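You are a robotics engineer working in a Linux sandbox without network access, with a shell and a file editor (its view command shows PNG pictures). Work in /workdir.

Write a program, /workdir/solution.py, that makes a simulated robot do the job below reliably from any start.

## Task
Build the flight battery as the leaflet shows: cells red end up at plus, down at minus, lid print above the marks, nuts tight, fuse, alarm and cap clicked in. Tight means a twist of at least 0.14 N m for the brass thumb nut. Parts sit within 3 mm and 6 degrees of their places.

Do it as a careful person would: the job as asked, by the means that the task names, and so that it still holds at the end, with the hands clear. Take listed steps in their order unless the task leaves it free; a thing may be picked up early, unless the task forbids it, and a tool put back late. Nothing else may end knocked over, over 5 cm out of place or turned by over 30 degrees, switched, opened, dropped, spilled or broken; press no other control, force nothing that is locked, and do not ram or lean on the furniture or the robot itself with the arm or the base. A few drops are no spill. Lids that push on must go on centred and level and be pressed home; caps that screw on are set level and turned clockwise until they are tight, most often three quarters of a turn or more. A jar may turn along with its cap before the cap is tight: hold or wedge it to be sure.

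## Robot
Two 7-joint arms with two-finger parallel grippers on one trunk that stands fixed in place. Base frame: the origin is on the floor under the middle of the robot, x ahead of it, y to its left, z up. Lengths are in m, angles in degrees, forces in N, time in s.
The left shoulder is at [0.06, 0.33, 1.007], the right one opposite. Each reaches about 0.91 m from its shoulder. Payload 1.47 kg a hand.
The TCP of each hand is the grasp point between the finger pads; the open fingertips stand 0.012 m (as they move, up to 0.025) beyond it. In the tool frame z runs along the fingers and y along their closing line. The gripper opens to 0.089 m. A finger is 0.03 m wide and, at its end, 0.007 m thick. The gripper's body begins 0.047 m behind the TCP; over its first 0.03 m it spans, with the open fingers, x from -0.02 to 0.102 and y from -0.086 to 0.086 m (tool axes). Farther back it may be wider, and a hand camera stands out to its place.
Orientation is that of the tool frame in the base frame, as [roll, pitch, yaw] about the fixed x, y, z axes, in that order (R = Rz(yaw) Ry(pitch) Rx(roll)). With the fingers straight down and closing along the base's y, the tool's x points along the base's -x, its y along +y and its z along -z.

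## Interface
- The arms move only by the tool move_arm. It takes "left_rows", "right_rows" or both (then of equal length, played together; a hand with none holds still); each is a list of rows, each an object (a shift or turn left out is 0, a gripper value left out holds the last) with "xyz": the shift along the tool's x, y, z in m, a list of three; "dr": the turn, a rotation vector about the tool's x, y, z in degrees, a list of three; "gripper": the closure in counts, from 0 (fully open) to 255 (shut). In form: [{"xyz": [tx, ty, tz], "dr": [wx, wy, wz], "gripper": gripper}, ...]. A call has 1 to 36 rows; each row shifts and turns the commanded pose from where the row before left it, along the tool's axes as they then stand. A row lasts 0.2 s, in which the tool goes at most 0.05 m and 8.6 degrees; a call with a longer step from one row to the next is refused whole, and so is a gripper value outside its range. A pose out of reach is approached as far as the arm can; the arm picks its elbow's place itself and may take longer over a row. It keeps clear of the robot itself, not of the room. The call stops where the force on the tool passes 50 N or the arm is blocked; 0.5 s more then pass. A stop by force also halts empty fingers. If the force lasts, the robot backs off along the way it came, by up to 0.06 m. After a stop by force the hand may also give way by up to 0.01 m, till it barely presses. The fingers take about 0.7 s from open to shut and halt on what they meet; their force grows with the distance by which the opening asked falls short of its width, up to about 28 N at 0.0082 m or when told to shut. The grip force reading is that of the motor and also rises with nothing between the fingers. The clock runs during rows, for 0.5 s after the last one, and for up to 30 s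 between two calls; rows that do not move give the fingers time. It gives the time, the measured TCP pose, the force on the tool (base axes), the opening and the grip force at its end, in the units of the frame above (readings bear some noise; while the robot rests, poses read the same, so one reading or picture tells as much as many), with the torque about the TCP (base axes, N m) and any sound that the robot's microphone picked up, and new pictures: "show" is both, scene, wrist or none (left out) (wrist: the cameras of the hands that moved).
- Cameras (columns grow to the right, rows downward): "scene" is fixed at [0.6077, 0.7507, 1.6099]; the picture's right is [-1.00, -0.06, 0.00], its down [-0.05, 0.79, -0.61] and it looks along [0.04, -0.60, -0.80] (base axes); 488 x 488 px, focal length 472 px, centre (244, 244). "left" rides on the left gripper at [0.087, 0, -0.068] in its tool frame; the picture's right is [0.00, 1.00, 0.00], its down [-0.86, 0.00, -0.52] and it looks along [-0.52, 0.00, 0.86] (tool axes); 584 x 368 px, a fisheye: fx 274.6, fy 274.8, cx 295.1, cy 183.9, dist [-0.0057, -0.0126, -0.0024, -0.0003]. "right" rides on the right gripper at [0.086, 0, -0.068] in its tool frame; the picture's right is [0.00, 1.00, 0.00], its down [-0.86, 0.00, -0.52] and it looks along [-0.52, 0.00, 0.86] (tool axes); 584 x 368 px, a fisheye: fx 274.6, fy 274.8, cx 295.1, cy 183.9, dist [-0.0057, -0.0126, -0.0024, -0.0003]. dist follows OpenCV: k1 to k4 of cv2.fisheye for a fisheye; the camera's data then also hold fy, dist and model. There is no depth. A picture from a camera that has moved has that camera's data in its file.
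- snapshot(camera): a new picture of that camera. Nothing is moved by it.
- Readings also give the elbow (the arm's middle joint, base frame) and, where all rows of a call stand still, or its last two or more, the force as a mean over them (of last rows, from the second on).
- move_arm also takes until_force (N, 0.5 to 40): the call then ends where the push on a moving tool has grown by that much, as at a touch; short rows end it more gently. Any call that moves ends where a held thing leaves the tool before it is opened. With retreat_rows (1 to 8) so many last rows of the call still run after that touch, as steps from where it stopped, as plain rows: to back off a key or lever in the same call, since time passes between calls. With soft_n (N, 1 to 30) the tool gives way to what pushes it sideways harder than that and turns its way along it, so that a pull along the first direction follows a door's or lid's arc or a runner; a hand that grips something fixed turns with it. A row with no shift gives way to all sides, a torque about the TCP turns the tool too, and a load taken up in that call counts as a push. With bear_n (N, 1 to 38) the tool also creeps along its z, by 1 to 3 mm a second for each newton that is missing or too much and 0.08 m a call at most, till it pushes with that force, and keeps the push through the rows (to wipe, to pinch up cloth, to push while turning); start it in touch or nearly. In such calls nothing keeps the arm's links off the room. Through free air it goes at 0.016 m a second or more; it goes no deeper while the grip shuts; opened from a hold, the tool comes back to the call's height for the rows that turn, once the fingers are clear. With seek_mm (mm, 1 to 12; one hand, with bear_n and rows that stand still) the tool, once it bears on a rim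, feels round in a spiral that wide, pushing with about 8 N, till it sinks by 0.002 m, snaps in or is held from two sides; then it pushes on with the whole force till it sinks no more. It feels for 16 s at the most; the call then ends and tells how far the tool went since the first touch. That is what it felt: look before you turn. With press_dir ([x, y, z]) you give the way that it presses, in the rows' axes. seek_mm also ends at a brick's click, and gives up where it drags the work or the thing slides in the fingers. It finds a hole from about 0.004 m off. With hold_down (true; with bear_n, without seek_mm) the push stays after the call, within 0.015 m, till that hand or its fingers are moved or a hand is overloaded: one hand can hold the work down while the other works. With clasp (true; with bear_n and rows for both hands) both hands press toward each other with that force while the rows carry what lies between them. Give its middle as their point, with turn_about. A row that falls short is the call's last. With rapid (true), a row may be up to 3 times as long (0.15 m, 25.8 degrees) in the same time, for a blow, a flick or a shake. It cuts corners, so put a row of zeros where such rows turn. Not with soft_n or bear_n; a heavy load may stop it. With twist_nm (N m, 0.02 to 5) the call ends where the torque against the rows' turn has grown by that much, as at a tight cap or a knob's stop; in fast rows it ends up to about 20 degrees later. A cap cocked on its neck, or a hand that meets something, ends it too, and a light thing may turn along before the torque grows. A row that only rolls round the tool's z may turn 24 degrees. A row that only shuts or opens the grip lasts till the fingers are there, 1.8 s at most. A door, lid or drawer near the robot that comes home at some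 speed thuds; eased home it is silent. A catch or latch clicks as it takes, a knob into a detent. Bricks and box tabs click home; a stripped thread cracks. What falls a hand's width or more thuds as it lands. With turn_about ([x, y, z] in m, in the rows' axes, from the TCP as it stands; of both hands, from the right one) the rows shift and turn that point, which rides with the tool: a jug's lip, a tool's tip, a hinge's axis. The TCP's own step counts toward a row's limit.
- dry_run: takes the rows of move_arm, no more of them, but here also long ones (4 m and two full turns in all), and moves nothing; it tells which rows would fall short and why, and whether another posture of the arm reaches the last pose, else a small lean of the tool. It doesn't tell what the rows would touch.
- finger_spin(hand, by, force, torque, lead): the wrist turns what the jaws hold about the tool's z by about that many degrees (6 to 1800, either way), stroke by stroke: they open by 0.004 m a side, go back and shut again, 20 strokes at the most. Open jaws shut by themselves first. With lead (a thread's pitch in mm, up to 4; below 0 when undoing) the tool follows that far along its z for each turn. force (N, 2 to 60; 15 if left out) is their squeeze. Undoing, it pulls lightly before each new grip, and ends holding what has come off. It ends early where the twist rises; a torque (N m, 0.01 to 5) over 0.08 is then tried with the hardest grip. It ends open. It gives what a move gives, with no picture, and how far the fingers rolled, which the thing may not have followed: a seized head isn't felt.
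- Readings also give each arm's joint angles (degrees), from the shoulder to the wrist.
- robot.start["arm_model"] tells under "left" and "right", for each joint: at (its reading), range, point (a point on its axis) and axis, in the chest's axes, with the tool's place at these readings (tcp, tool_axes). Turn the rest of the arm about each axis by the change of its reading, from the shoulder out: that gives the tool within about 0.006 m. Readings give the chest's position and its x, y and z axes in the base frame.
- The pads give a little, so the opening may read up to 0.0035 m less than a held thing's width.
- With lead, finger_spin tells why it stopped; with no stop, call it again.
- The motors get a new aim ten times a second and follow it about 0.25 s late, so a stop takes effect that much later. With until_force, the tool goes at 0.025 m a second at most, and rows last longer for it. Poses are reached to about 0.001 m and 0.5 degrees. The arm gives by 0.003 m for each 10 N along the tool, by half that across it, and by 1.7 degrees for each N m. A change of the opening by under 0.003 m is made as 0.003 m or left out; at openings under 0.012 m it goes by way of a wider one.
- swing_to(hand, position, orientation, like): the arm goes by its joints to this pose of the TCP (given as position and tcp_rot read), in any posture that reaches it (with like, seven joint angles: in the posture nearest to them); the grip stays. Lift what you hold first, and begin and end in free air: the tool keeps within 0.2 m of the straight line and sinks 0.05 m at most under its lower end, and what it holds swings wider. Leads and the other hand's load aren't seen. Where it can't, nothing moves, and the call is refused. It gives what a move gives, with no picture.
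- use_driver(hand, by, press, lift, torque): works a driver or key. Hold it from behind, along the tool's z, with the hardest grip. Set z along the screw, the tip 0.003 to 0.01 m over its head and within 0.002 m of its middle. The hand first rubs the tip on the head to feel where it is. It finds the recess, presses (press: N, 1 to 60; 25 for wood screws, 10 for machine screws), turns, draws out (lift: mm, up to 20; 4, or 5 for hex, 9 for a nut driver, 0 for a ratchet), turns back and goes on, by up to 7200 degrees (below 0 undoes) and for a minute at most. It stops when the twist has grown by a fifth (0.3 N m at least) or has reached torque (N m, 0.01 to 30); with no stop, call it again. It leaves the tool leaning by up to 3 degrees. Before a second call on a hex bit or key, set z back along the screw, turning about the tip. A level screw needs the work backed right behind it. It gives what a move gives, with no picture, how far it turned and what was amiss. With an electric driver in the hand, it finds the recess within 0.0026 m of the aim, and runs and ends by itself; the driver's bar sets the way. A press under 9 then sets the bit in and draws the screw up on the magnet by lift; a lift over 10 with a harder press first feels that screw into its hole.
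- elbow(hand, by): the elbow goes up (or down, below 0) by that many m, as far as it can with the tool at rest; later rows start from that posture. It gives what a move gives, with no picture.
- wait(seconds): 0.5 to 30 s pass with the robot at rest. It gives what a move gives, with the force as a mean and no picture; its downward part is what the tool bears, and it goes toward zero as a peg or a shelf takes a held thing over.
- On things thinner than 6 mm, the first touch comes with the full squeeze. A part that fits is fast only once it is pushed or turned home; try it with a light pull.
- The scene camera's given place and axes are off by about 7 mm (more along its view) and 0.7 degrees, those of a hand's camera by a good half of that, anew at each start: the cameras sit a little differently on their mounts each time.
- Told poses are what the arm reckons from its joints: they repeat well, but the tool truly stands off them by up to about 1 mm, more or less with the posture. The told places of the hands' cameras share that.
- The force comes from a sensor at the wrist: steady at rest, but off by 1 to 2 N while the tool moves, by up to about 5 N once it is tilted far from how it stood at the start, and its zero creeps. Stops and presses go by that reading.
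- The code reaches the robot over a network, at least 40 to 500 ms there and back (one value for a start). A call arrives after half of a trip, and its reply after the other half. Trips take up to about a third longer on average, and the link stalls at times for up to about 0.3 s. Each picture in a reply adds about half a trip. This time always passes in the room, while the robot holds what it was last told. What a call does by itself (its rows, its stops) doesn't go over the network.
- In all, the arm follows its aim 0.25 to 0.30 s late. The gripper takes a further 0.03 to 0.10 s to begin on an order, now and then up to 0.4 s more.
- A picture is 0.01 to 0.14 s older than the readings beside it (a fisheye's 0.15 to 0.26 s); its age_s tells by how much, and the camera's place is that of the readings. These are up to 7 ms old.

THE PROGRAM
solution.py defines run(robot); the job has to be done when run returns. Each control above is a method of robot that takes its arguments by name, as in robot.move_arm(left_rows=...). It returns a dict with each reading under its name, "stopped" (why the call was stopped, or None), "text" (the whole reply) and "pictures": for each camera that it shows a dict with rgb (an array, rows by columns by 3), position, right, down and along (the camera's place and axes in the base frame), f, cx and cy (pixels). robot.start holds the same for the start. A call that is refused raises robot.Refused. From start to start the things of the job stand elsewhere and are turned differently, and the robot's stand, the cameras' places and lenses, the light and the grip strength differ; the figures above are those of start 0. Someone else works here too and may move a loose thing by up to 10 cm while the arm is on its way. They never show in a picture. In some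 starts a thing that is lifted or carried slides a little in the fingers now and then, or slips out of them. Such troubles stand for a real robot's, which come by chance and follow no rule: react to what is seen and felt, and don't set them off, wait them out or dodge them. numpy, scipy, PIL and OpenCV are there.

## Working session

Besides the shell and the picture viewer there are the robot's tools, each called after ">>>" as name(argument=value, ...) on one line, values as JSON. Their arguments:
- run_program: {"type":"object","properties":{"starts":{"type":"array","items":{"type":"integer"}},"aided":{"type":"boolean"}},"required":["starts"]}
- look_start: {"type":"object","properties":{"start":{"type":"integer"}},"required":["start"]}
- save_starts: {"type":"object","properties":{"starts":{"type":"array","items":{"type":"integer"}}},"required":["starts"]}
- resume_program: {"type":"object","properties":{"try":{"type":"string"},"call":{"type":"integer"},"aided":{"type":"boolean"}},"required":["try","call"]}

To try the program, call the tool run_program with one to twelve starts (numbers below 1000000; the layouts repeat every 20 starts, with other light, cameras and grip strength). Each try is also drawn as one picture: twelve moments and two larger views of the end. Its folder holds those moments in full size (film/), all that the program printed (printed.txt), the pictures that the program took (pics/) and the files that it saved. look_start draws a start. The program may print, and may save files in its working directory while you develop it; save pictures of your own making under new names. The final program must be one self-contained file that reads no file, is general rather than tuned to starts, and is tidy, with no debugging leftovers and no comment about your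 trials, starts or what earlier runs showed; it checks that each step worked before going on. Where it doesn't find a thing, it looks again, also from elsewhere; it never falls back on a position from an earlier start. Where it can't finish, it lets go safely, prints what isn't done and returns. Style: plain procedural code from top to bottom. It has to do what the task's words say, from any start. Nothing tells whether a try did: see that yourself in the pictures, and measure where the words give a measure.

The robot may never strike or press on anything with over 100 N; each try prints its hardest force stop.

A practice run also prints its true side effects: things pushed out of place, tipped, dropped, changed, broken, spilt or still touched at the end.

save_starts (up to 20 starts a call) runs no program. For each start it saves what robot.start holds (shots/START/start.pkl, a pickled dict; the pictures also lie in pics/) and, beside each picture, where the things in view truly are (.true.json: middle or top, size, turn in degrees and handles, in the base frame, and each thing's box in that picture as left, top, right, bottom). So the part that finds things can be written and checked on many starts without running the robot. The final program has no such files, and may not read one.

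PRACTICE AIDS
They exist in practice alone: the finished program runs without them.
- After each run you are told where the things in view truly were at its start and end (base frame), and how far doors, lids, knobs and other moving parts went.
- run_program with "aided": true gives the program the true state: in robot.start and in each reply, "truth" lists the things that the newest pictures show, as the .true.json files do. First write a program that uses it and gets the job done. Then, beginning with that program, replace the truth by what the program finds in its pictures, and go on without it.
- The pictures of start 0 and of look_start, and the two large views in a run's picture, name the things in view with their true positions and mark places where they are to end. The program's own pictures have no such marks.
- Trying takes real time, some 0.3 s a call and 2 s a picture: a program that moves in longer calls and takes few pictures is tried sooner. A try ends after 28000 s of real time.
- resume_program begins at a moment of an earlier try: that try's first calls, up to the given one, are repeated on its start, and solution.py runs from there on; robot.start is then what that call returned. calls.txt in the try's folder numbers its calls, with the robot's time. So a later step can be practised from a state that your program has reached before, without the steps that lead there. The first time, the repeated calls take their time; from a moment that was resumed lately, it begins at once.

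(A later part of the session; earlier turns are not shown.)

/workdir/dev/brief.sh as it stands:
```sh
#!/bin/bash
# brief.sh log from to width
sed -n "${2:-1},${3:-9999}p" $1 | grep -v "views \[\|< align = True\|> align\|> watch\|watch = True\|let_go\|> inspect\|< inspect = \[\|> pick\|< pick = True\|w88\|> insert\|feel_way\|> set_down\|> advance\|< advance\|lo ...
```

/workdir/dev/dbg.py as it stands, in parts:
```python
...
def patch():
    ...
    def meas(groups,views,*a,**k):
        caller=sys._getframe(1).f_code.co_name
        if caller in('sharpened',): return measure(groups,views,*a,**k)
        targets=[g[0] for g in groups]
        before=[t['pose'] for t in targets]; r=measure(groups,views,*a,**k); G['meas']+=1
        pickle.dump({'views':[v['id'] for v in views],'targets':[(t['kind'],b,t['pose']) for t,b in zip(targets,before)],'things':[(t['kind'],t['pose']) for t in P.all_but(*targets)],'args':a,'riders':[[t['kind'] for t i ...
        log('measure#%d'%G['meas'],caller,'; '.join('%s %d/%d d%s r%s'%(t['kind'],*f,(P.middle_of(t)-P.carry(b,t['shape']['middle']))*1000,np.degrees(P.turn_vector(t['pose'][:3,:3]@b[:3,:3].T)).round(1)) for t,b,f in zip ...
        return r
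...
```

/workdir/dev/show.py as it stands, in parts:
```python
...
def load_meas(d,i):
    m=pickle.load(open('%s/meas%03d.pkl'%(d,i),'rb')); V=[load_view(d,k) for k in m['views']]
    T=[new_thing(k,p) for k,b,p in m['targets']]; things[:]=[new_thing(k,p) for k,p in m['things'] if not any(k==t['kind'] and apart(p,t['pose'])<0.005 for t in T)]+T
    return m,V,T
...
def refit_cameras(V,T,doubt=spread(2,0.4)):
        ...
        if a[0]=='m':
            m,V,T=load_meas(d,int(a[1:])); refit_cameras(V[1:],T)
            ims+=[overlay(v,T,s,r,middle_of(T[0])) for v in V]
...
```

>>> run_program(starts=[201,203,207,218,205,212])

```text
start 201: the program ran to its end; ended at 2137 s after 1414 calls; force stops 0; side effects: none; picture: runs/020_start201/film.png
truly, at the start (base frame, m): pack base middle [0.649, 0.008, 0.8], turned 58.0 degrees; blue cell middle [0.658, 0.496, 0.775], turned -27.0 degrees; blue cell middle [0.59, 0.256, 0.783], turned -85.0 degrees; blue cell middle [0.682, 0.261, 0.783], turned -160.0 degrees; blue cell middle [0.65, 0.321, 0.783], turned -85.0 degrees; blue cell middle [0.567, 0.177, 0.783], turned 26.0 degrees; blue cell middle [0.66, 0.201, 0.783], turned -85.0 degrees; side panel middle [0.746, 0.269, 0.793], turned -85.0 degrees; side panel middle [0.815, 0.275, 0.793], turned -85.0 degrees; cell grid middle [0.778, 0.007, 0.752], turned 91.0 degrees; copper link middle [0.623, -0.451, 0.748], turned 79.0 degrees; copper link middle [0.645, -0.142, 0.756], turned 113.0 degrees; copper link middle [0.705, -0.352, 0.756], turned 118.0 degrees; pack lid middle [0.847, -0.276, 0.758], turned -99.0 degrees; brass thumb nut middle [0.525, -0.075, 0.747], turned 103.0 degrees; brass thumb nut middle [0.609, -0.28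, 0.755], turned 171.0 degrees
truly, at the end (base frame, m): pack base middle [0.59, 0.016, 0.8], turned 90.0 degrees; blue cell middle [0.59, -0.046, 0.781], turned -94.0 degrees; side panel middle [0.574, 0.016, 0.791], turned 90.0 degrees; side panel middle [0.606, 0.016, 0.791], turned -90.0 degrees; cell grid middle [0.59, 0.016, 0.823], turned -90.0 degrees; copper link middle [0.59, 0.017, 0.824], turned 90.0 degrees; copper link middle [0.59, -0.034, 0.824], turned 90.0 degrees; copper link middle [0.59, 0.066, 0.824], turned -90.0 degrees; pack lid middle [0.847, -0.275, 0.758], turned -98.0 degrees; brass thumb nut middle [0.525, -0.075, 0.747], turned 103.0 degrees; brass thumb nut middle [0.609, -0.28, 0.755], turned 171.0 degrees; blade fuse middle [0.621, -0.324, 0.752], turned 147.0 degrees; voltage alarm middle [0.73, -0.123, 0.749], turned 170.0 degrees; dust cap middle [0.678, -0.272, 0.754], turned -170.0 degrees
Not done: the fingers did not close on the lid. Still to fit: 1 lid, 1 fuse, 1 cap, 2 nut, 1 alarm.

start 203: the program ran to its end; ended at 3730 s after 2275 calls; force stops 0; side effects: none; picture: runs/020_start203/film.png
truly, at the start (base frame, m): pack base middle [0.706, -0.051, 0.8], turned 3.0 degrees; blue cell middle [0.685, 0.402, 0.775], turned 64.0 degrees; blue cell middle [0.57, 0.24, 0.783], turned -90.0 degrees; blue cell middle [0.635, 0.24, 0.783], turned -90.0 degrees; blue cell middle [0.635, 0.3, 0.783], turned -90.0 degrees; blue cell middle [0.628, 0.062, 0.775], turned 98.0 degrees; blue cell middle [0.635, 0.18, 0.783], turned -90.0 degrees; side panel middle [0.726, 0.24, 0.793], turned -90.0 degrees; side panel middle [0.796, 0.24, 0.793], turned -90.0 degrees; cell grid middle [0.791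, -0.36, 0.76], turned -85.0 degrees; copper link middle [0.68, -0.506, 0.753], turned 41.0 degrees; copper link middle [0.552, -0.046, 0.748], turned 148.0 degrees; copper link middle [0.658, -0.137, 0.748], turned 1.0 degrees; pack lid middle [0.856, -0.354, 0.758], turned -85.0 degrees; brass thumb nut middle [0.53, -0.258, 0.747], turned 135.0 degrees; brass thumb nut middle [0.643, -0.436, 0.755], turned 90.0 degrees
truly, at the end (base frame, m): pack base middle [0.559, 0.001, 0.8], turned 91.0 degrees; side panel middle [0.542, -0.001, 0.791], turned -89.0 degrees; side panel middle [0.574, 0.0, 0.791], turned 91.0 degrees; cell grid middle [0.559, 0.0, 0.823], turned -90.0 degrees; pack lid middle [0.559, 0.001, 0.846], turned 91.0 degrees; brass thumb nut middle [0.558, 0.09, 0.855], turned 165.0 degrees; brass thumb nut middle [0.559, -0.088, 0.855], turned 50.0 degrees; blade fuse middle [0.561, -0.047, 0.86], turned 144.0 degrees; voltage alarm middle [0.632, -0.174, 0.747], turned 5.0 degrees; dust cap middle [0.656, -0.342, 0.754], turned 59.0 degrees; fittings board middle [0.741, -0.364, 0.748], turned -85.0 degrees
Not done: the fuse cannot be set down. Still to fit: 1 fuse, 1 cap, 1 alarm.

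start 207: the program ran to its end; ended at 867 s after 526 calls; force stops 0; side effects: none; picture: runs/020_start207/film.png
truly, at the start (base frame, m): pack base middle [0.623, 0.088, 0.8], turned 177.0 degrees; blue cell middle [0.567, 0.41, 0.75], turned -94.0 degrees; blue cell middle [0.634, 0.339, 0.783], turned -96.0 degrees; blue cell middle [0.698, 0.332, 0.783], turned -96.0 degrees; blue cell middle [0.705, 0.392, 0.783], turned -96.0 degrees; blue cell middle [0.581, 0.172, 0.775], turned 56.0 degrees; blue cell middle [0.692, 0.273, 0.783], turned -96.0 degrees; side panel middle [0.789, 0.323, 0.793], turned -96.0 degrees; side panel middle [0.858, 0.316, 0.793], turned -96.0 degrees; cell grid middle [0.753, -0.211, 0.76], turned -78.0 degrees; copper link middle [0.547, -0.098, 0.745], turned 32.0 degrees; copper link middle [0.595, -0.031, 0.748], turned -4.0 degrees; copper link middle [0.573, -0.366, 0.753], turned -119.0 degrees; pack lid middle [0.817, -0.197, 0.758], turned -78.0 degrees; brass thumb nut middle [0.51, -0.252, 0.747], turned 177.0 degrees; brass thumb nut middle [0.567, -0.313, 0.75], turned -70.0 degrees
truly, at the end (base frame, m): pack base middle [0.624, 0.04, 0.8], turned 132.0 degrees; blue cell middle [0.6, 0.068, 0.781], turned 31.0 degrees; blue cell middle [0.649, 0.012, 0.781], turned 111.0 degrees; blue cell middle [0.633, 0.031, 0.781], turned -10.0 degrees; blue cell middle [0.583, 0.086, 0.781], turned -9.0 degrees; blue cell middle [0.667, -0.007, 0.781], turned 9.0 degrees; blue cell middle [0.617, 0.049, 0.781], turned 98.0 degrees; side panel middle [0.789, 0.323, 0.793], turned -96.0 degrees; side panel middle [0.858, 0.316, 0.793], turned -96.0 degrees; cell grid middle [0.754, -0.211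, 0.76], turned -78.0 degrees; copper link middle [0.547, -0.098, 0.745], turned 32.0 degrees; copper link middle [0.556, 0.003, 0.748], turned -4.0 degrees; copper link middle [0.573, -0.366, 0.753], turned -119.0 degrees; pack lid middle [0.817, -0.197, 0.758], turned -78.0 degrees; brass thumb nut middle [0.51, -0.252, 0.747], turned 177.0 degrees; brass thumb nut middle [0.567, -0.313, 0.75], turned -70.0 degrees
Not done: the grid cannot be set down. Still to fit: 1 lid, 2 panel, 1 grid, 1 fuse, 1 cap, 3 link, 2 nut, 1 alarm.

start 218: the program ran to its end; ended at 1869 s after 1121 calls; force stops 0; side effects: none; picture: runs/020_start218/film.png
truly, at the start (base frame, m): pack base middle [0.7, 0.149, 0.8], turned -19.0 degrees; blue cell middle [0.595, 0.479, 0.783], turned -165.0 degrees; blue cell middle [0.596, 0.376, 0.783], turned -90.0 degrees; blue cell middle [0.661, 0.376, 0.783], turned -90.0 degrees; blue cell middle [0.661, 0.436, 0.783], turned -90.0 degrees; blue cell middle [0.549, 0.195, 0.775], turned -142.0 degrees; blue cell middle [0.661, 0.316, 0.783], turned -90.0 degrees; side panel middle [0.752, 0.377, 0.793], turned -90.0 degrees; side panel middle [0.822, 0.377, 0.793], turned -90.0 degrees; cell grid middle [0.76, -0.399, 0.76], turned 101.0 degrees; copper link middle [0.601, 0.023, 0.748], turned 41.0 degrees; copper link middle [0.618, -0.088, 0.748], turned 45.0 degrees; copper link middle [0.783, 0.019, 0.748], turned -2.0 degrees; pack lid middle [0.829, -0.265, 0.758], turned -87.0 degrees; brass thumb nut middle [0.596, -0.116, 0.747], turned 71.0 degrees; brass thumb nut middle [0.498, -0.215, 0.747], turned -90.0 degrees
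truly, at the end (base frame, m): pack base middle [0.589, 0.0, 0.8], turned -130.0 degrees; blue cell middle [0.597, 0.009, 0.781], turned 170.0 degrees; blue cell middle [0.613, 0.028, 0.781], turned 82.0 degrees; blue cell middle [0.565, -0.029, 0.781], turned 94.0 degrees; blue cell middle [0.548, -0.047, 0.781], turned 169.0 degrees; blue cell middle [0.629, 0.047, 0.781], turned -152.0 degrees; blue cell middle [0.581, -0.01, 0.781], turned -85.0 degrees; side panel middle [0.706, 0.108, 0.741], turned -46.0 degrees; side panel middle [0.577, 0.011, 0.791], turned -130.0 degrees; cell grid middle [0.589, 0.0, 0.823], turned 50.0 degrees; copper link middle [0.622, 0.038, 0.824], turned -130.0 degrees; copper link middle [0.589, 0.0, 0.824], turned 50.0 degrees; copper link middle [0.557, -0.038, 0.824], turned -131.0 degrees; pack lid middle [0.829, -0.265, 0.758], turned -87.0 degrees; brass thumb nut middle [0.596, -0.116, 0.747], turned 71.0 degrees; brass thumb nut middle [0.498, -0.215, 0.747], turned -90.0 degrees
Not done: no grip on the panel is within reach. Still to fit: 1 lid, 1 panel, 1 fuse, 1 cap, 2 nut, 1 alarm.

start 205: the program ran to its end; ended at 2486 s after 1196 calls; force stops 0; side effects: none; picture: runs/020_start205/film.png
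truly, at the start (base frame, m): pack base middle [0.673, 0.017, 0.8], turned -33.0 degrees; blue cell middle [0.614, 0.387, 0.783], turned 55.0 degrees; blue cell middle [0.629, 0.284, 0.783], turned -79.0 degrees; blue cell middle [0.693, 0.296, 0.783], turned -79.0 degrees; blue cell middle [0.682, 0.355, 0.783], turned -79.0 degrees; blue cell middle [0.575, 0.129, 0.775], turned 134.0 degrees; blue cell middle [0.704, 0.238, 0.783], turned -79.0 degrees; side panel middle [0.782, 0.314, 0.793], turned -79.0 degrees; side panel middle [0.851, 0.327, 0.793], turned -79.0 degrees; cell grid middle [0.77, -0.272, 0.76], turned -97.0 degrees; copper link middle [0.513, -0.081, 0.748], turned 110.0 degrees; copper link middle [0.524, -0.311, 0.748], turned -90.0 degrees; copper link middle [0.628, -0.303, 0.756], turned -137.0 degrees; pack lid middle [0.902, -0.258, 0.756], turned 171.0 degrees; brass thumb nut middle [0.528, -0.235, 0.747], turned -144.0 degrees; brass thumb nut middle [0.596, -0.354, 0.755], turned -27.0 degrees
truly, at the end (base frame, m): pack base middle [0.589, -0.015, 0.8], turned 89.0 degrees; side panel middle [0.573, -0.014, 0.791], turned 89.0 degrees; cell grid middle [0.589, -0.014, 0.823], turned -91.0 degrees; pack lid middle [0.589, -0.015, 0.846], turned 89.0 degrees; brass thumb nut middle [0.587, -0.104, 0.855], turned 166.0 degrees; brass thumb nut middle [0.591, 0.074, 0.855], turned 17.0 degrees; blade fuse middle [0.5, -0.094, 0.744], turned 127.0 degrees; voltage alarm middle [0.661, -0.121, 0.752], turned 177.0 degrees; dust cap middle [0.708, -0.219, 0.754], turned 66.0 degrees
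Not done: the fuse cannot be set down. Still to fit: 1 fuse, 1 cap, 1 alarm.

start 212: the program ran to its end; ended at 1479 s after 980 calls; force stops 0; side effects: none; picture: runs/020_start212/film.png
truly, at the start (base frame, m): pack base middle [0.715, 0.141, 0.8], turned -4.0 degrees; blue cell middle [0.605, 0.482, 0.783], turned -74.0 degrees; blue cell middle [0.583, 0.388, 0.783], turned -106.0 degrees; blue cell middle [0.646, 0.371, 0.783], turned -106.0 degrees; blue cell middle [0.662, 0.428, 0.783], turned -106.0 degrees; blue cell middle [0.567, 0.33, 0.783], turned -106.0 degrees; blue cell middle [0.63, 0.313, 0.783], turned -106.0 degrees; side panel middle [0.733, 0.346, 0.793], turned -106.0 degrees; side panel middle [0.801, 0.327, 0.793], turned -106.0 degrees; cell grid middle [0.746, -0.128, 0.76], turned -86.0 degrees; copper link middle [0.877, -0.107, 0.748], turned -80.0 degrees; copper link middle [0.542, -0.259, 0.753], turned 27.0 degrees; copper link middle [0.553, -0.027, 0.756], turned -82.0 degrees; pack lid middle [0.811, -0.123, 0.758], turned -86.0 degrees; brass thumb nut middle [0.507, -0.034, 0.747], turned 122.0 degrees; brass thumb nut middle [0.606, -0.17, 0.755], turned -83.0 degrees
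truly, at the end (base frame, m): pack base middle [0.59, 0.089, 0.8], turned -50.0 degrees; blue cell middle [0.583, 0.099, 0.781], turned -18.0 degrees; blue cell middle [0.599, 0.079, 0.781], turned 70.0 degrees; blue cell middle [0.615, 0.06, 0.781], turned -20.0 degrees; blue cell middle [0.631, 0.041, 0.781], turned 69.0 degrees; blue cell middle [0.551, 0.137, 0.781], turned -51.0 degrees; blue cell middle [0.567, 0.118, 0.781], turned 84.0 degrees; side panel middle [0.733, 0.346, 0.793], turned -106.0 degrees; side panel middle [0.801, 0.327, 0.793], turned -106.0 degrees; cell grid middle [0.671, -0.419, 0.752], turned -110.0 degrees; copper link middle [0.877, -0.107, 0.748], turned -80.0 degrees; copper link middle [0.542, -0.259, 0.753], turned 27.0 degrees; copper link middle [0.553, -0.027, 0.756], turned -82.0 degrees; pack lid middle [0.811, -0.123, 0.758], turned -86.0 degrees; brass thumb nut middle [0.507, -0.034, 0.747], turned 122.0 degrees; brass thumb nut middle [0.606, -0.17, 0.755], turned -83.0 degrees
Not done: there is no clear way to the pack. Still to fit: 1 lid, 2 panel, 1 grid, 1 fuse, 1 cap, 3 link, 2 nut, 1 alarm.
```

```bash
cd /workdir/dev; cat > sb.sh <<'EOF'
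#!/bin/bash
# sb.sh RUN : setbacks per start
for d in ../runs/$1*; do echo "== ${d##*/} $(tail -1 $d/log.txt | sed -E 's/ +/ /g') refused $(grep -c REFUSED $d/log.txt)"; grep "SETBACK\|Traceback" $d/log.txt | sed -E 's/^ *([0-9]+) +[0-9]+ +SETBACK /\1 /' | awk '{k=$0; sub(/^[0-9]+ /,"",k); if(k==p){n++} else {if(p!="")printf "%s%s; ",f,(n>1?" x" n:""); f=$0;n=1;p=k}} END{printf "%s%s\n",f,(n>1?" x" n:"")}'; done
EOF
chmod +x sb.sh; ./sb.sh 020
```

```text
== 020_start201 1414 2137 END real 1151 cpu 236 mem 250 refused 0
450 pick the grid is not where it was x2; 647 align the link is not to be seen in the fingers; 962 pick the fingers did not close on the lid x10
== 020_start203 2274 3730 END real 2293 cpu 294 mem 252 refused 1
169 find_marks the base is not where it was; 615 align the link is not to be seen in the fingers; 736 offer the link slipped out of the fingers; 901 lower_in the panel slipped out of the fingers; 1092 offer the pack is not where it was; 1494 lower_in the fuse does not go in; 1550 pick there is no clear way to the fuse x2; 1798 lower_in the fuse does not go in x4; 2264 put_away the fuse cannot be set down x2
== 020_start205 1194 2486 END real 1372 cpu 156 mem 240 refused 2
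751 offer the pack is not where it was; 1158 lower_in the fuse does not go in; 1162 put_away the fuse cannot be set down x10
== 020_start207  525 867 END real 480 cpu 87 mem 217 refused 1
378 offer the pack is not where it was; 490 offer there is no clear way to the pack; 493 put_away the grid cannot be set down x10
== 020_start212  979 1479 END real 770 cpu 124 mem 213 refused 1
399 offer there is no clear way to the pack x10
== 020_start218 1121 1869 END real 939 cpu 168 mem 245 refused 0
420 advance no grip on the grid is within reach; 471 pick the grid slipped out of the fingers; 701 offer the panel slipped out of the fingers; 784 advance no grip on the panel is within reach x10
```

```bash
cd /workdir/dev; cat > c.sh <<'EOF'
#!/bin/bash
# c.sh RUN_START from_call to_call width : condensed log between calls
f=$(ls -d ../runs/${1/_/*start})/log.txt
awk -v a=$2 -v b=$3 '$1+0>=a && $1+0<=b' $f > /tmp/cut.txt
./brief.sh /tmp/cut.txt 1 99999 ${4:-170} | grep -v "follow_slide\|< misfit\|is_there\|take_stock\|free_hands\|make_fast\|< put_away" | sed -E 's/stopped in row [0-9]+ \([a-z]+ hand\)://; s/^ *([0-9]+) [0-9]+ /\1 /; s/plan_transfer/pt/; s/< sits\(.*\) = /sits /; s/measure#/m/'
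EOF
chmod +x c.sh; ./c.sh 020_205 1000 1162 | grep -v "^[0-9]* m[0-9]* pick" | grep -A200 "pt(fuse" | head -75
```

```text
1037 < pt(fuse[654.6 -401.9 743.9] up[0.01 -1. 0.01] yaw-5.0 arr [0.0,0.0] True) = plan(right c5.3 X place lean 35 open 45/45) 3s
1044 . right [655. -386.2 818.1] F [-0.8,0.3,-0.3] w45.2 
1046 . right [655.1 -385.7 773.4] F [-0.7,0.4,-0.2] w45.2 
1047 . right [655.1 -385.7 767.9] F [-0.7,0.4,-0.2] w45.2 
1048 . right [655.3 -385.6 767.3] F [-0.8,0.5,-0.1] w28.9 
1050 REFUSED swing_to it found no way there; nothing [14. 49. -3. 82. -50. 76. 131.] [32. 6. 0. 124. -46. 27. -110.]
1060 m155 fuse 262/330 d[-0.86 0.67 -1.5] r[0. 1.8 0.2]; lid 683/782 d[0.25 0.22 -0.98] r[0. -0. -0.1]
1064 m156 fuse 208/317 d[0.3 2.69 0.02] r[0.2 0.4 -0.1]; lid 662/781 d[0.18 0. -0.99] r[0. -0. 0.]
1064 m157 fuse 198/317 d[0.25 2.58 0.33] r[0.3 0.1 -0.3]; lid 661/780 d[0.28 0.02 -1.04] r[0. -0. 0.1]
1068 m158 fuse 226/325 d[0.48 1.4 -0.18] r[-0. -0.6 0.]; lid 668/783 d[-0.06 -0.17 -1.19] r[0. -0. -0.]
1068 m159 fuse 179/303 d[0.98 1.35 -0.42] r[0.3 -1.2 -0.2]; lid 670/785 d[-0.13 -0.18 -1.16] r[0. -0. -0.]
1072 m160 fuse 219/322 d[-0.37 0.47 -0.07] r[-0.1 0.1 0.1]; lid 626/747 d[0.03 0.12 -1.08] r[0. -0. 0.]
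1072 m161 fuse 194/303 d[0.1 0.45 -0.17] r[0.2 0.7 -0.3]; lid 637/754 d[0.03 0.12 -1.09] r[0. -0. 0.]
1074 . right [564.8 -60.1 886.] F [-1.5,0.6,0.5] w28.9  TOUCH 
1074 < height 0.0078 
1077 . right [564.6 -59.3 885.8] F [-1.5,0.5,0.2] w28.9  TOUCH 
1077 < height 0.0077 
1082 m162 fuse 180/301 d[-1.07 -0.12 -0.11] r[0.2 3.3 -0.2]; lid 625/752 d[0.11 -0.25 -1.12] r[0. -0.1 0.1]
1082 m163 fuse 194/300 d[0.32 -0.16 -0.44] r[0.1 0.7 -0.4]; lid 629/758 d[-0.11 -0.26 -1.04] r[0. -0. 0.1]
1086 m164 fuse 159/288 d[0.5 3.28 0.24] r[0. -0.8 -0.2]; lid 623/739 d[-0.11 0.05 -1.01] r[0. -0. 0.]
1086 m165 fuse 152/288 d[0.63 3.26 0.86] r[-0.1 -3.1 -0.3]; lid 616/739 d[-0.08 0.03 -1.03] r[0. -0. 0.]
1090 m166 fuse 152/285 d[0.56 0.15 0.1] r[0. -0.9 -0.]; lid 633/752 d[0.17 0.17 -1.07] r[0. -0. -0.1]
1090 m167 fuse 147/292 d[-2.16 0.14 -0.] r[0. -2. -0.1]; lid 615/750 d[0.76 0.21 -1.22] r[0. -0. -0.]
1092 . right [564. -63.6 884.3] F [-1.3,0.2,0.6] w28.9  TOUCH 
1092 < height 0.0078 
1095 . right [565. -62.9 884.2] F [-1.4,0.0,0.2] w28.9  TOUCH 
1095 < height 0.0077 
1100 m168 fuse 155/282 d[0.35 0.11 0.04] r[-0. -1.4 0.]; lid 624/753 d[-0.04 -0.01 -1.09] r[0. -0. 0.]
1100 m169 fuse 156/317 d[-1.22 0.05 -0.22] r[0. 0.3 0.]; lid 641/752 d[0.09 -0.03 -1.12] r[0. -0. -0.]
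1102 . right [563.6 -63.1 884.6] F [-1.7,0.5,0.4] w28.9  TOUCH 
1102 < height 0.0076 
1105 . right [564.8 -64.2 884.8] F [-1.6,0.2,-0.1] w28.9  TOUCH 
1105 < height 0.0077 
1110 m170 fuse 182/324 d[-0.03 -3.58 0.07] r[-0.2 -0.2 0.2]; lid 633/754 d[-0.14 0.11 -1.01] r[0. -0. -0.]
1110 m171 fuse 166/302 d[-2.41 -3.53 -0.3] r[-0.1 -2.2 0.2]; lid 641/754 d[0.18 0.07 -1.1] r[0. -0. 0.]
1114 m172 fuse 189/313 d[0.02 -0.47 -0.22] r[-0.1 -1. -0.]; lid 635/749 d[-0.14 -0.29 -1.09] r[0. -0. 0.]
1114 m173 fuse 163/295 d[-0.59 -0.48 0.13] r[0.1 -2.8 -0.4]; lid 637/750 d[-0.05 -0.31 -1.13] r[0. -0. 0.]
1116 . right [564.8 -58.4 885.5] F [-1.6,0.2,0.1] w28.9  TOUCH 
1116 < height 0.0079 
1119 . right [564. -59.8 885.3] F [-1.4,0.4,0.1] w28.9  TOUCH 
1119 < height 0.0078 
1124 m174 fuse 173/296 d[-0.64 0.31 0.11] r[0.1 2.2 -0.2]; lid 614/749 d[0.17 -0.03 -1.03] r[0. -0. 0.1]
1124 m175 fuse 171/297 d[0.29 0.28 -0.55] r[0.1 0.4 -0.3]; lid 631/755 d[0.01 -0.03 -0.98] r[0. -0. 0.1]
1128 m176 fuse 155/289 d[0.36 -0.61 0.14] r[-0. -1.2 0.]; lid 626/743 d[-0.33 0.04 -0.93] r[0. -0. -0.1]
1128 m177 fuse 150/292 d[0.95 -0.63 -0.31] r[0. -1.8 -0.]; lid 625/743 d[-0.41 0.06 -0.9] r[0. -0. -0.1]
1130 . right [565.3 -59.5 885.1] F [-1.5,0.5,0.0] w28.9  TOUCH 
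1130 < height 0.0080 
1133 . right [563.8 -58.8 884.8] F [-1.2,0.2,0.3] w28.9  TOUCH 
1133 < height 0.0076 
1138 m178 fuse 184/316 d[0.37 -0.49 0.05] r[-0.1 -0. 0.1]; lid 641/747 d[0.08 -0.02 -1.02] r[0. -0. 0.]
1138 m179 fuse 172/293 d[0.55 -0.53 -0.04] r[0.2 -0.2 -0.1]; lid 643/748 d[0.07 -0.01 -1.02] r[0. -0. 0.]
1140 . right [564.9 -59.4 883.9] F [-1.5,0.2,0.1] w28.9  TOUCH 
1140 < height 0.0079 
1143 . right [564.1 -57.4 883.8] F [-1.7,0.7,-0.1] w28.9  TOUCH 
1143 < height 0.0076 
1148 m180 fuse 132/284 d[0.49 4.48 -0.02] r[0. -2.4 0.]; lid 615/730 d[-0.12 -0.33 -0.83] r[0. -0. -0.]
1148 m181 fuse 154/289 d[-1.55 4.5 0.25] r[-0. -3.9 -0.1]; lid 622/738 d[0.29 -0.42 -0.93] r[0. -0. 0.]
1152 m182 fuse 163/286 d[0.14 0.14 0.13] r[-0.1 -2. -0.]; lid 633/751 d[-0.34 0.35 -0.83] r[0. -0. 0.]
1152 m183 fuse 169/294 d[-2.6 0.17 -0.01] r[-0.1 -3.6 -0.1]; lid 611/749 d[0.15 0.3 -0.94] r[0. -0. 0.1]
1154 . right [563.3 -63.4 883.3] F [-1.5,0.4,0.2] w28.9  TOUCH 
1154 < height 0.0074 
1157 . right [566.1 -64. 883.5] F [-1.3,0.2,0.4] w28.9  TOUCH 
1157 < height 0.0075 
1158 > put_away(right)
1162 m184 fuse 72/102 d[0.99 0.15 -0.42] r[-0.2 1.2 0.1]
1162 m185 fuse 39/155 d[-0.44 -0.94 -3.5] r[-0.1 0.2 0.1]
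1162 SETBACK put_away the fuse cannot be set down
1162 > put_away(right)
```

```bash
cd /workdir/dev; python3 - <<'EOF'
s=open('show.py').read()
s=s.replace("m,V,T=load_meas(d,int(a[1:])); refit_cameras(V[1:],T)","m,V,T=load_meas(d,int(a[1:])); V=[{**v,'camera':c} for v,c in zip(V,m['refined'])] if 'refined' in m else V")
open('show.py','w').write(s)
s=open('dbg.py').read()
s=s.replace("'args':a,'riders'","'args':a,'refined':[v['refined'] for v in views],'riders'")
open('dbg.py','w').write(s)
EOF
python3 show.py 020_205 2.2 78 m155 m160 m164 m170
```

```text
(no output)
```

View /workdir/dev/a.png

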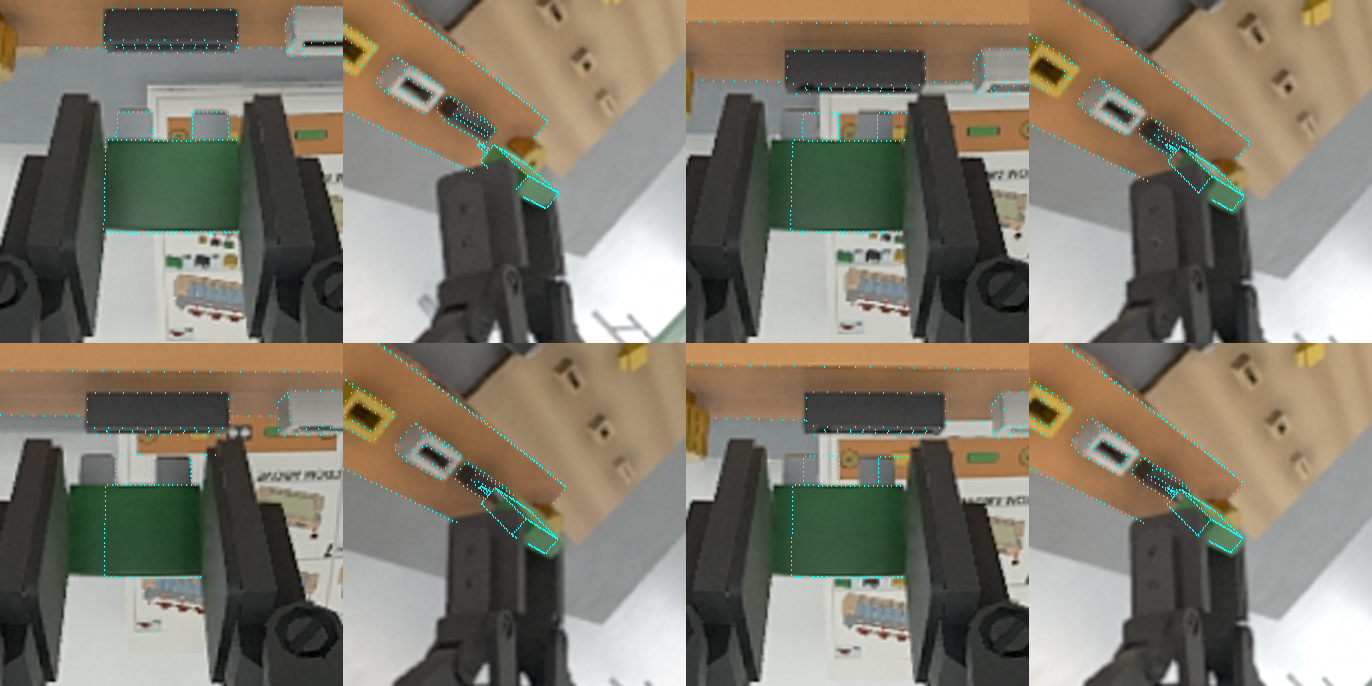

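```bash
cd /workdir/dev; ./c.sh 020_207 440 493 | grep -v "^[0-9]* \. \|^[0-9]* m[0-9]* " | head -20; ./c.sh 020_212 340 470 | grep -v "^[0-9]* \. \|^[0-9]* m[0-9]* " | tail -n +4| head -20;  ./c.sh 020_201 430 560 | grep -v "^[0-9]* \. " | head -30
```

```text
458 < height -0.0010 
463 < height -0.0010 
463 < height -0.0011 
463 < sits(cell[583. 86.9 780.1] up[-0. 0. -1.] yaw-48.3 seat(cell [62. 0. 76.]) [[0.0001,0.0001,0.0001,0.0009,0.0009,0.0009],[0.0015,0.0015,0.0015,0.0052,0.0052,0.0
478 < pt(grid[752.6 -210.5 757.7] up[-0. 0. 1.] yaw-78.3 arr [0.0,0.0] True) = plan(right c1.6 Y place lean 0 open 44/44) 2s
490 travel FAILED right P[654.3 67.3 913.7] z[-0. -0. -1.] x[-0.67 0.75 -0.]
490 travel FAILED right P[654.3 67.3 943.7] z[-0. -0. -1.] x[-0.67 0.75 -0.]
490 travel FAILED right P[654.3 67.3 908.7] z[-0. -0. -1.] x[-0.67 0.75 -0.]
490 SETBACK offer there is no clear way to the pack
490 > put_away(right)
493 SETBACK put_away the grid cannot be set down
493 > put_away(right)
372 < sits(cell[630.7 42.3 780.2] up[0. -0. -1.] yaw130.0 seat(cell [62. 0. 76.]) [[0.0001,0.0001,0.0001,0.0009,0.0009,0.0009],[0.0015,0.0015,0.0015,0.0052,0.0052,0.
387 < pt(grid[746.3 -128.7 759.2] up[0. -0. 1.] yaw-86.4 arr [0.0,0.0] True) = plan(right c2.2 Y place lean 6 open 44/44) 2s
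399 travel FAILED right P[619.9 117.4 914.1] z[0.07 -0.08 -0.99] x[-0.64 0.76 -0.1]
399 travel FAILED right P[619.9 117.4 944.1] z[0.07 -0.08 -0.99] x[-0.64 0.76 -0.1]
399 travel FAILED right P[619.9 117.4 909.1] z[0.07 -0.08 -0.99] x[-0.64 0.76 -0.1]
399 SETBACK offer there is no clear way to the pack
399 > put_away(right)
440 > find_pack()
440 < find_pack = None 
450 < pt(grid[669.8 -390.5 751.9] up[0. 0.01 1.] yaw-109.8 arr [0.0,0.0] True) = plan(right c0.6 Y place lean 0 open 44/44) 
461 travel FAILED right P[621. 115.2 912.] z[0. 0. -1.] x[0.64 -0.77 -0.]
461 travel FAILED right P[621. 115.2 942.] z[0. 0. -1.] x[0.64 -0.77 -0.]
461 travel FAILED right P[621. 115.2 907.] z[0. 0. -1.] x[0.64 -0.77 -0.]
461 SETBACK offer there is no clear way to the pack
461 > put_away(right)
444 < search(grid [0.6692,-0.0004,0.7569] 0.1400) = grid[671.4 0.7 762.6] up[0. 0.01 1.] yaw89.8 4s
444 < pt(grid[671.4 0.7 762.6] up[0. 0.01 1.] yaw89.8 arr [0.0,0.0] True) = plan(left c0.3 Y place lean 5 open 38/44) 
450 m49 pick grid 208/536 d[0.06 0.04 -0.99] r[-1. 0.1 0.1]
450 SETBACK pick the grid is not where it was
480 > find_pack()
480 < find_pack = None 
480 < search(grid [0.7,0.0] 1) = grid[671.2 0.2 753.1] up[0. 0.01 1.] yaw-90.3 
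492 < search(grid [0.6712,0.0002,0.7531] 0.1400) = grid[668.8 1.1 758.6] up[0. -0.21 0.98] yaw89.4 2s
492 < pt(grid[668.8 1.1 758.6] up[0. -0.21 0.98] yaw89.4 arr [0.0,0.0] True) = None 
492 < pt(grid[668.8 1.1 758.6] up[0. -0.21 0.98] yaw89.4) = plan(left c2.2 X place lean 5 open 38/38) 
497 m64 pick grid 308/607 d[-0.83 -0.6 0.41] r[0.1 0.2 0.3]
497 m65 pick grid 858/2364 d[-0.71 -0.52 0.64] r[0.2 -0.9 0.2]
507 m66 grid 236/505 d[3.03 -0.28 -2.53] r[-0. 1.5 0.1]
507 m67 grid 161/540 d[0.34 0.07 -0.32] r[0. 1.6 -0.2]
524 < search(grid [0.6707,0.0299,0.7599] 0.1400) = grid[667.7 31.4 758.6] up[-0.01 0.22 0.98] yaw-90.7 3s
524 < pt(grid[667.7 31.4 758.6] up[-0.01 0.22 0.98] yaw-90.7 arr [0.0,0.0] True) = None 
524 < pt(grid[667.7 31.4 758.6] up[-0.01 0.22 0.98] yaw-90.7) = plan(left c2.9 X place lean 11 open 38/38) 
530 m68 pick grid 215/603 d[-1.09 -0.57 0.22] r[-0.3 2.1 0.3]
530 SETBACK pick the grid is not where it was
560 > find_pack()
560 < find_pack = None 
560 < search(grid [0.7,0.0] 1) = grid[662.2 32.1 756.6] up[-0. -0.21 0.98] yaw-100.3 3s
```

```bash
cd /workdir; ls; ls dev dev/src; wc -l dev/src/*.py
```

```text
dev
pics
runs
shots
solution.py
start0
dev:
__pycache__
a.png
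b.png
b.sh
brief.sh
build.sh
c.png
c.sh
cache
cal6.pkl
colours.pkl
d.png
d1.py
d2.py
d3.py
d4.py
dbg.py
dims.py
fcal.pkl
finger.py
fitdims.py
full.sh
kin.py
lib.py
off.py
prog.py
res.sh
sb.sh
sheet.py
sheet0.png
sheet1.png
sheet2.png
sheet3.png
sheet4.png
show.py
src
t1.py
t10.py
t11.py
t12.py
t13.py
t14.py
t15.py
t16.py
t17.py
t18.py
t2.py
t3.py
t4.py
t5.py
t6.py
t7.py
t8.py
t9.py
trace.txt
x1.py

dev/src:
a_geometry.py
b_shapes.py
c_vision.py
d_motion.py
e_grasps.py
f_handling.py
g_task.py
   247 dev/src/a_geometry.py
   143 dev/src/b_shapes.py
   478 dev/src/c_vision.py
   317 dev/src/d_motion.py
   189 dev/src/e_grasps.py
   285 dev/src/f_handling.py
   405 dev/src/g_task.py
  2064 total
```

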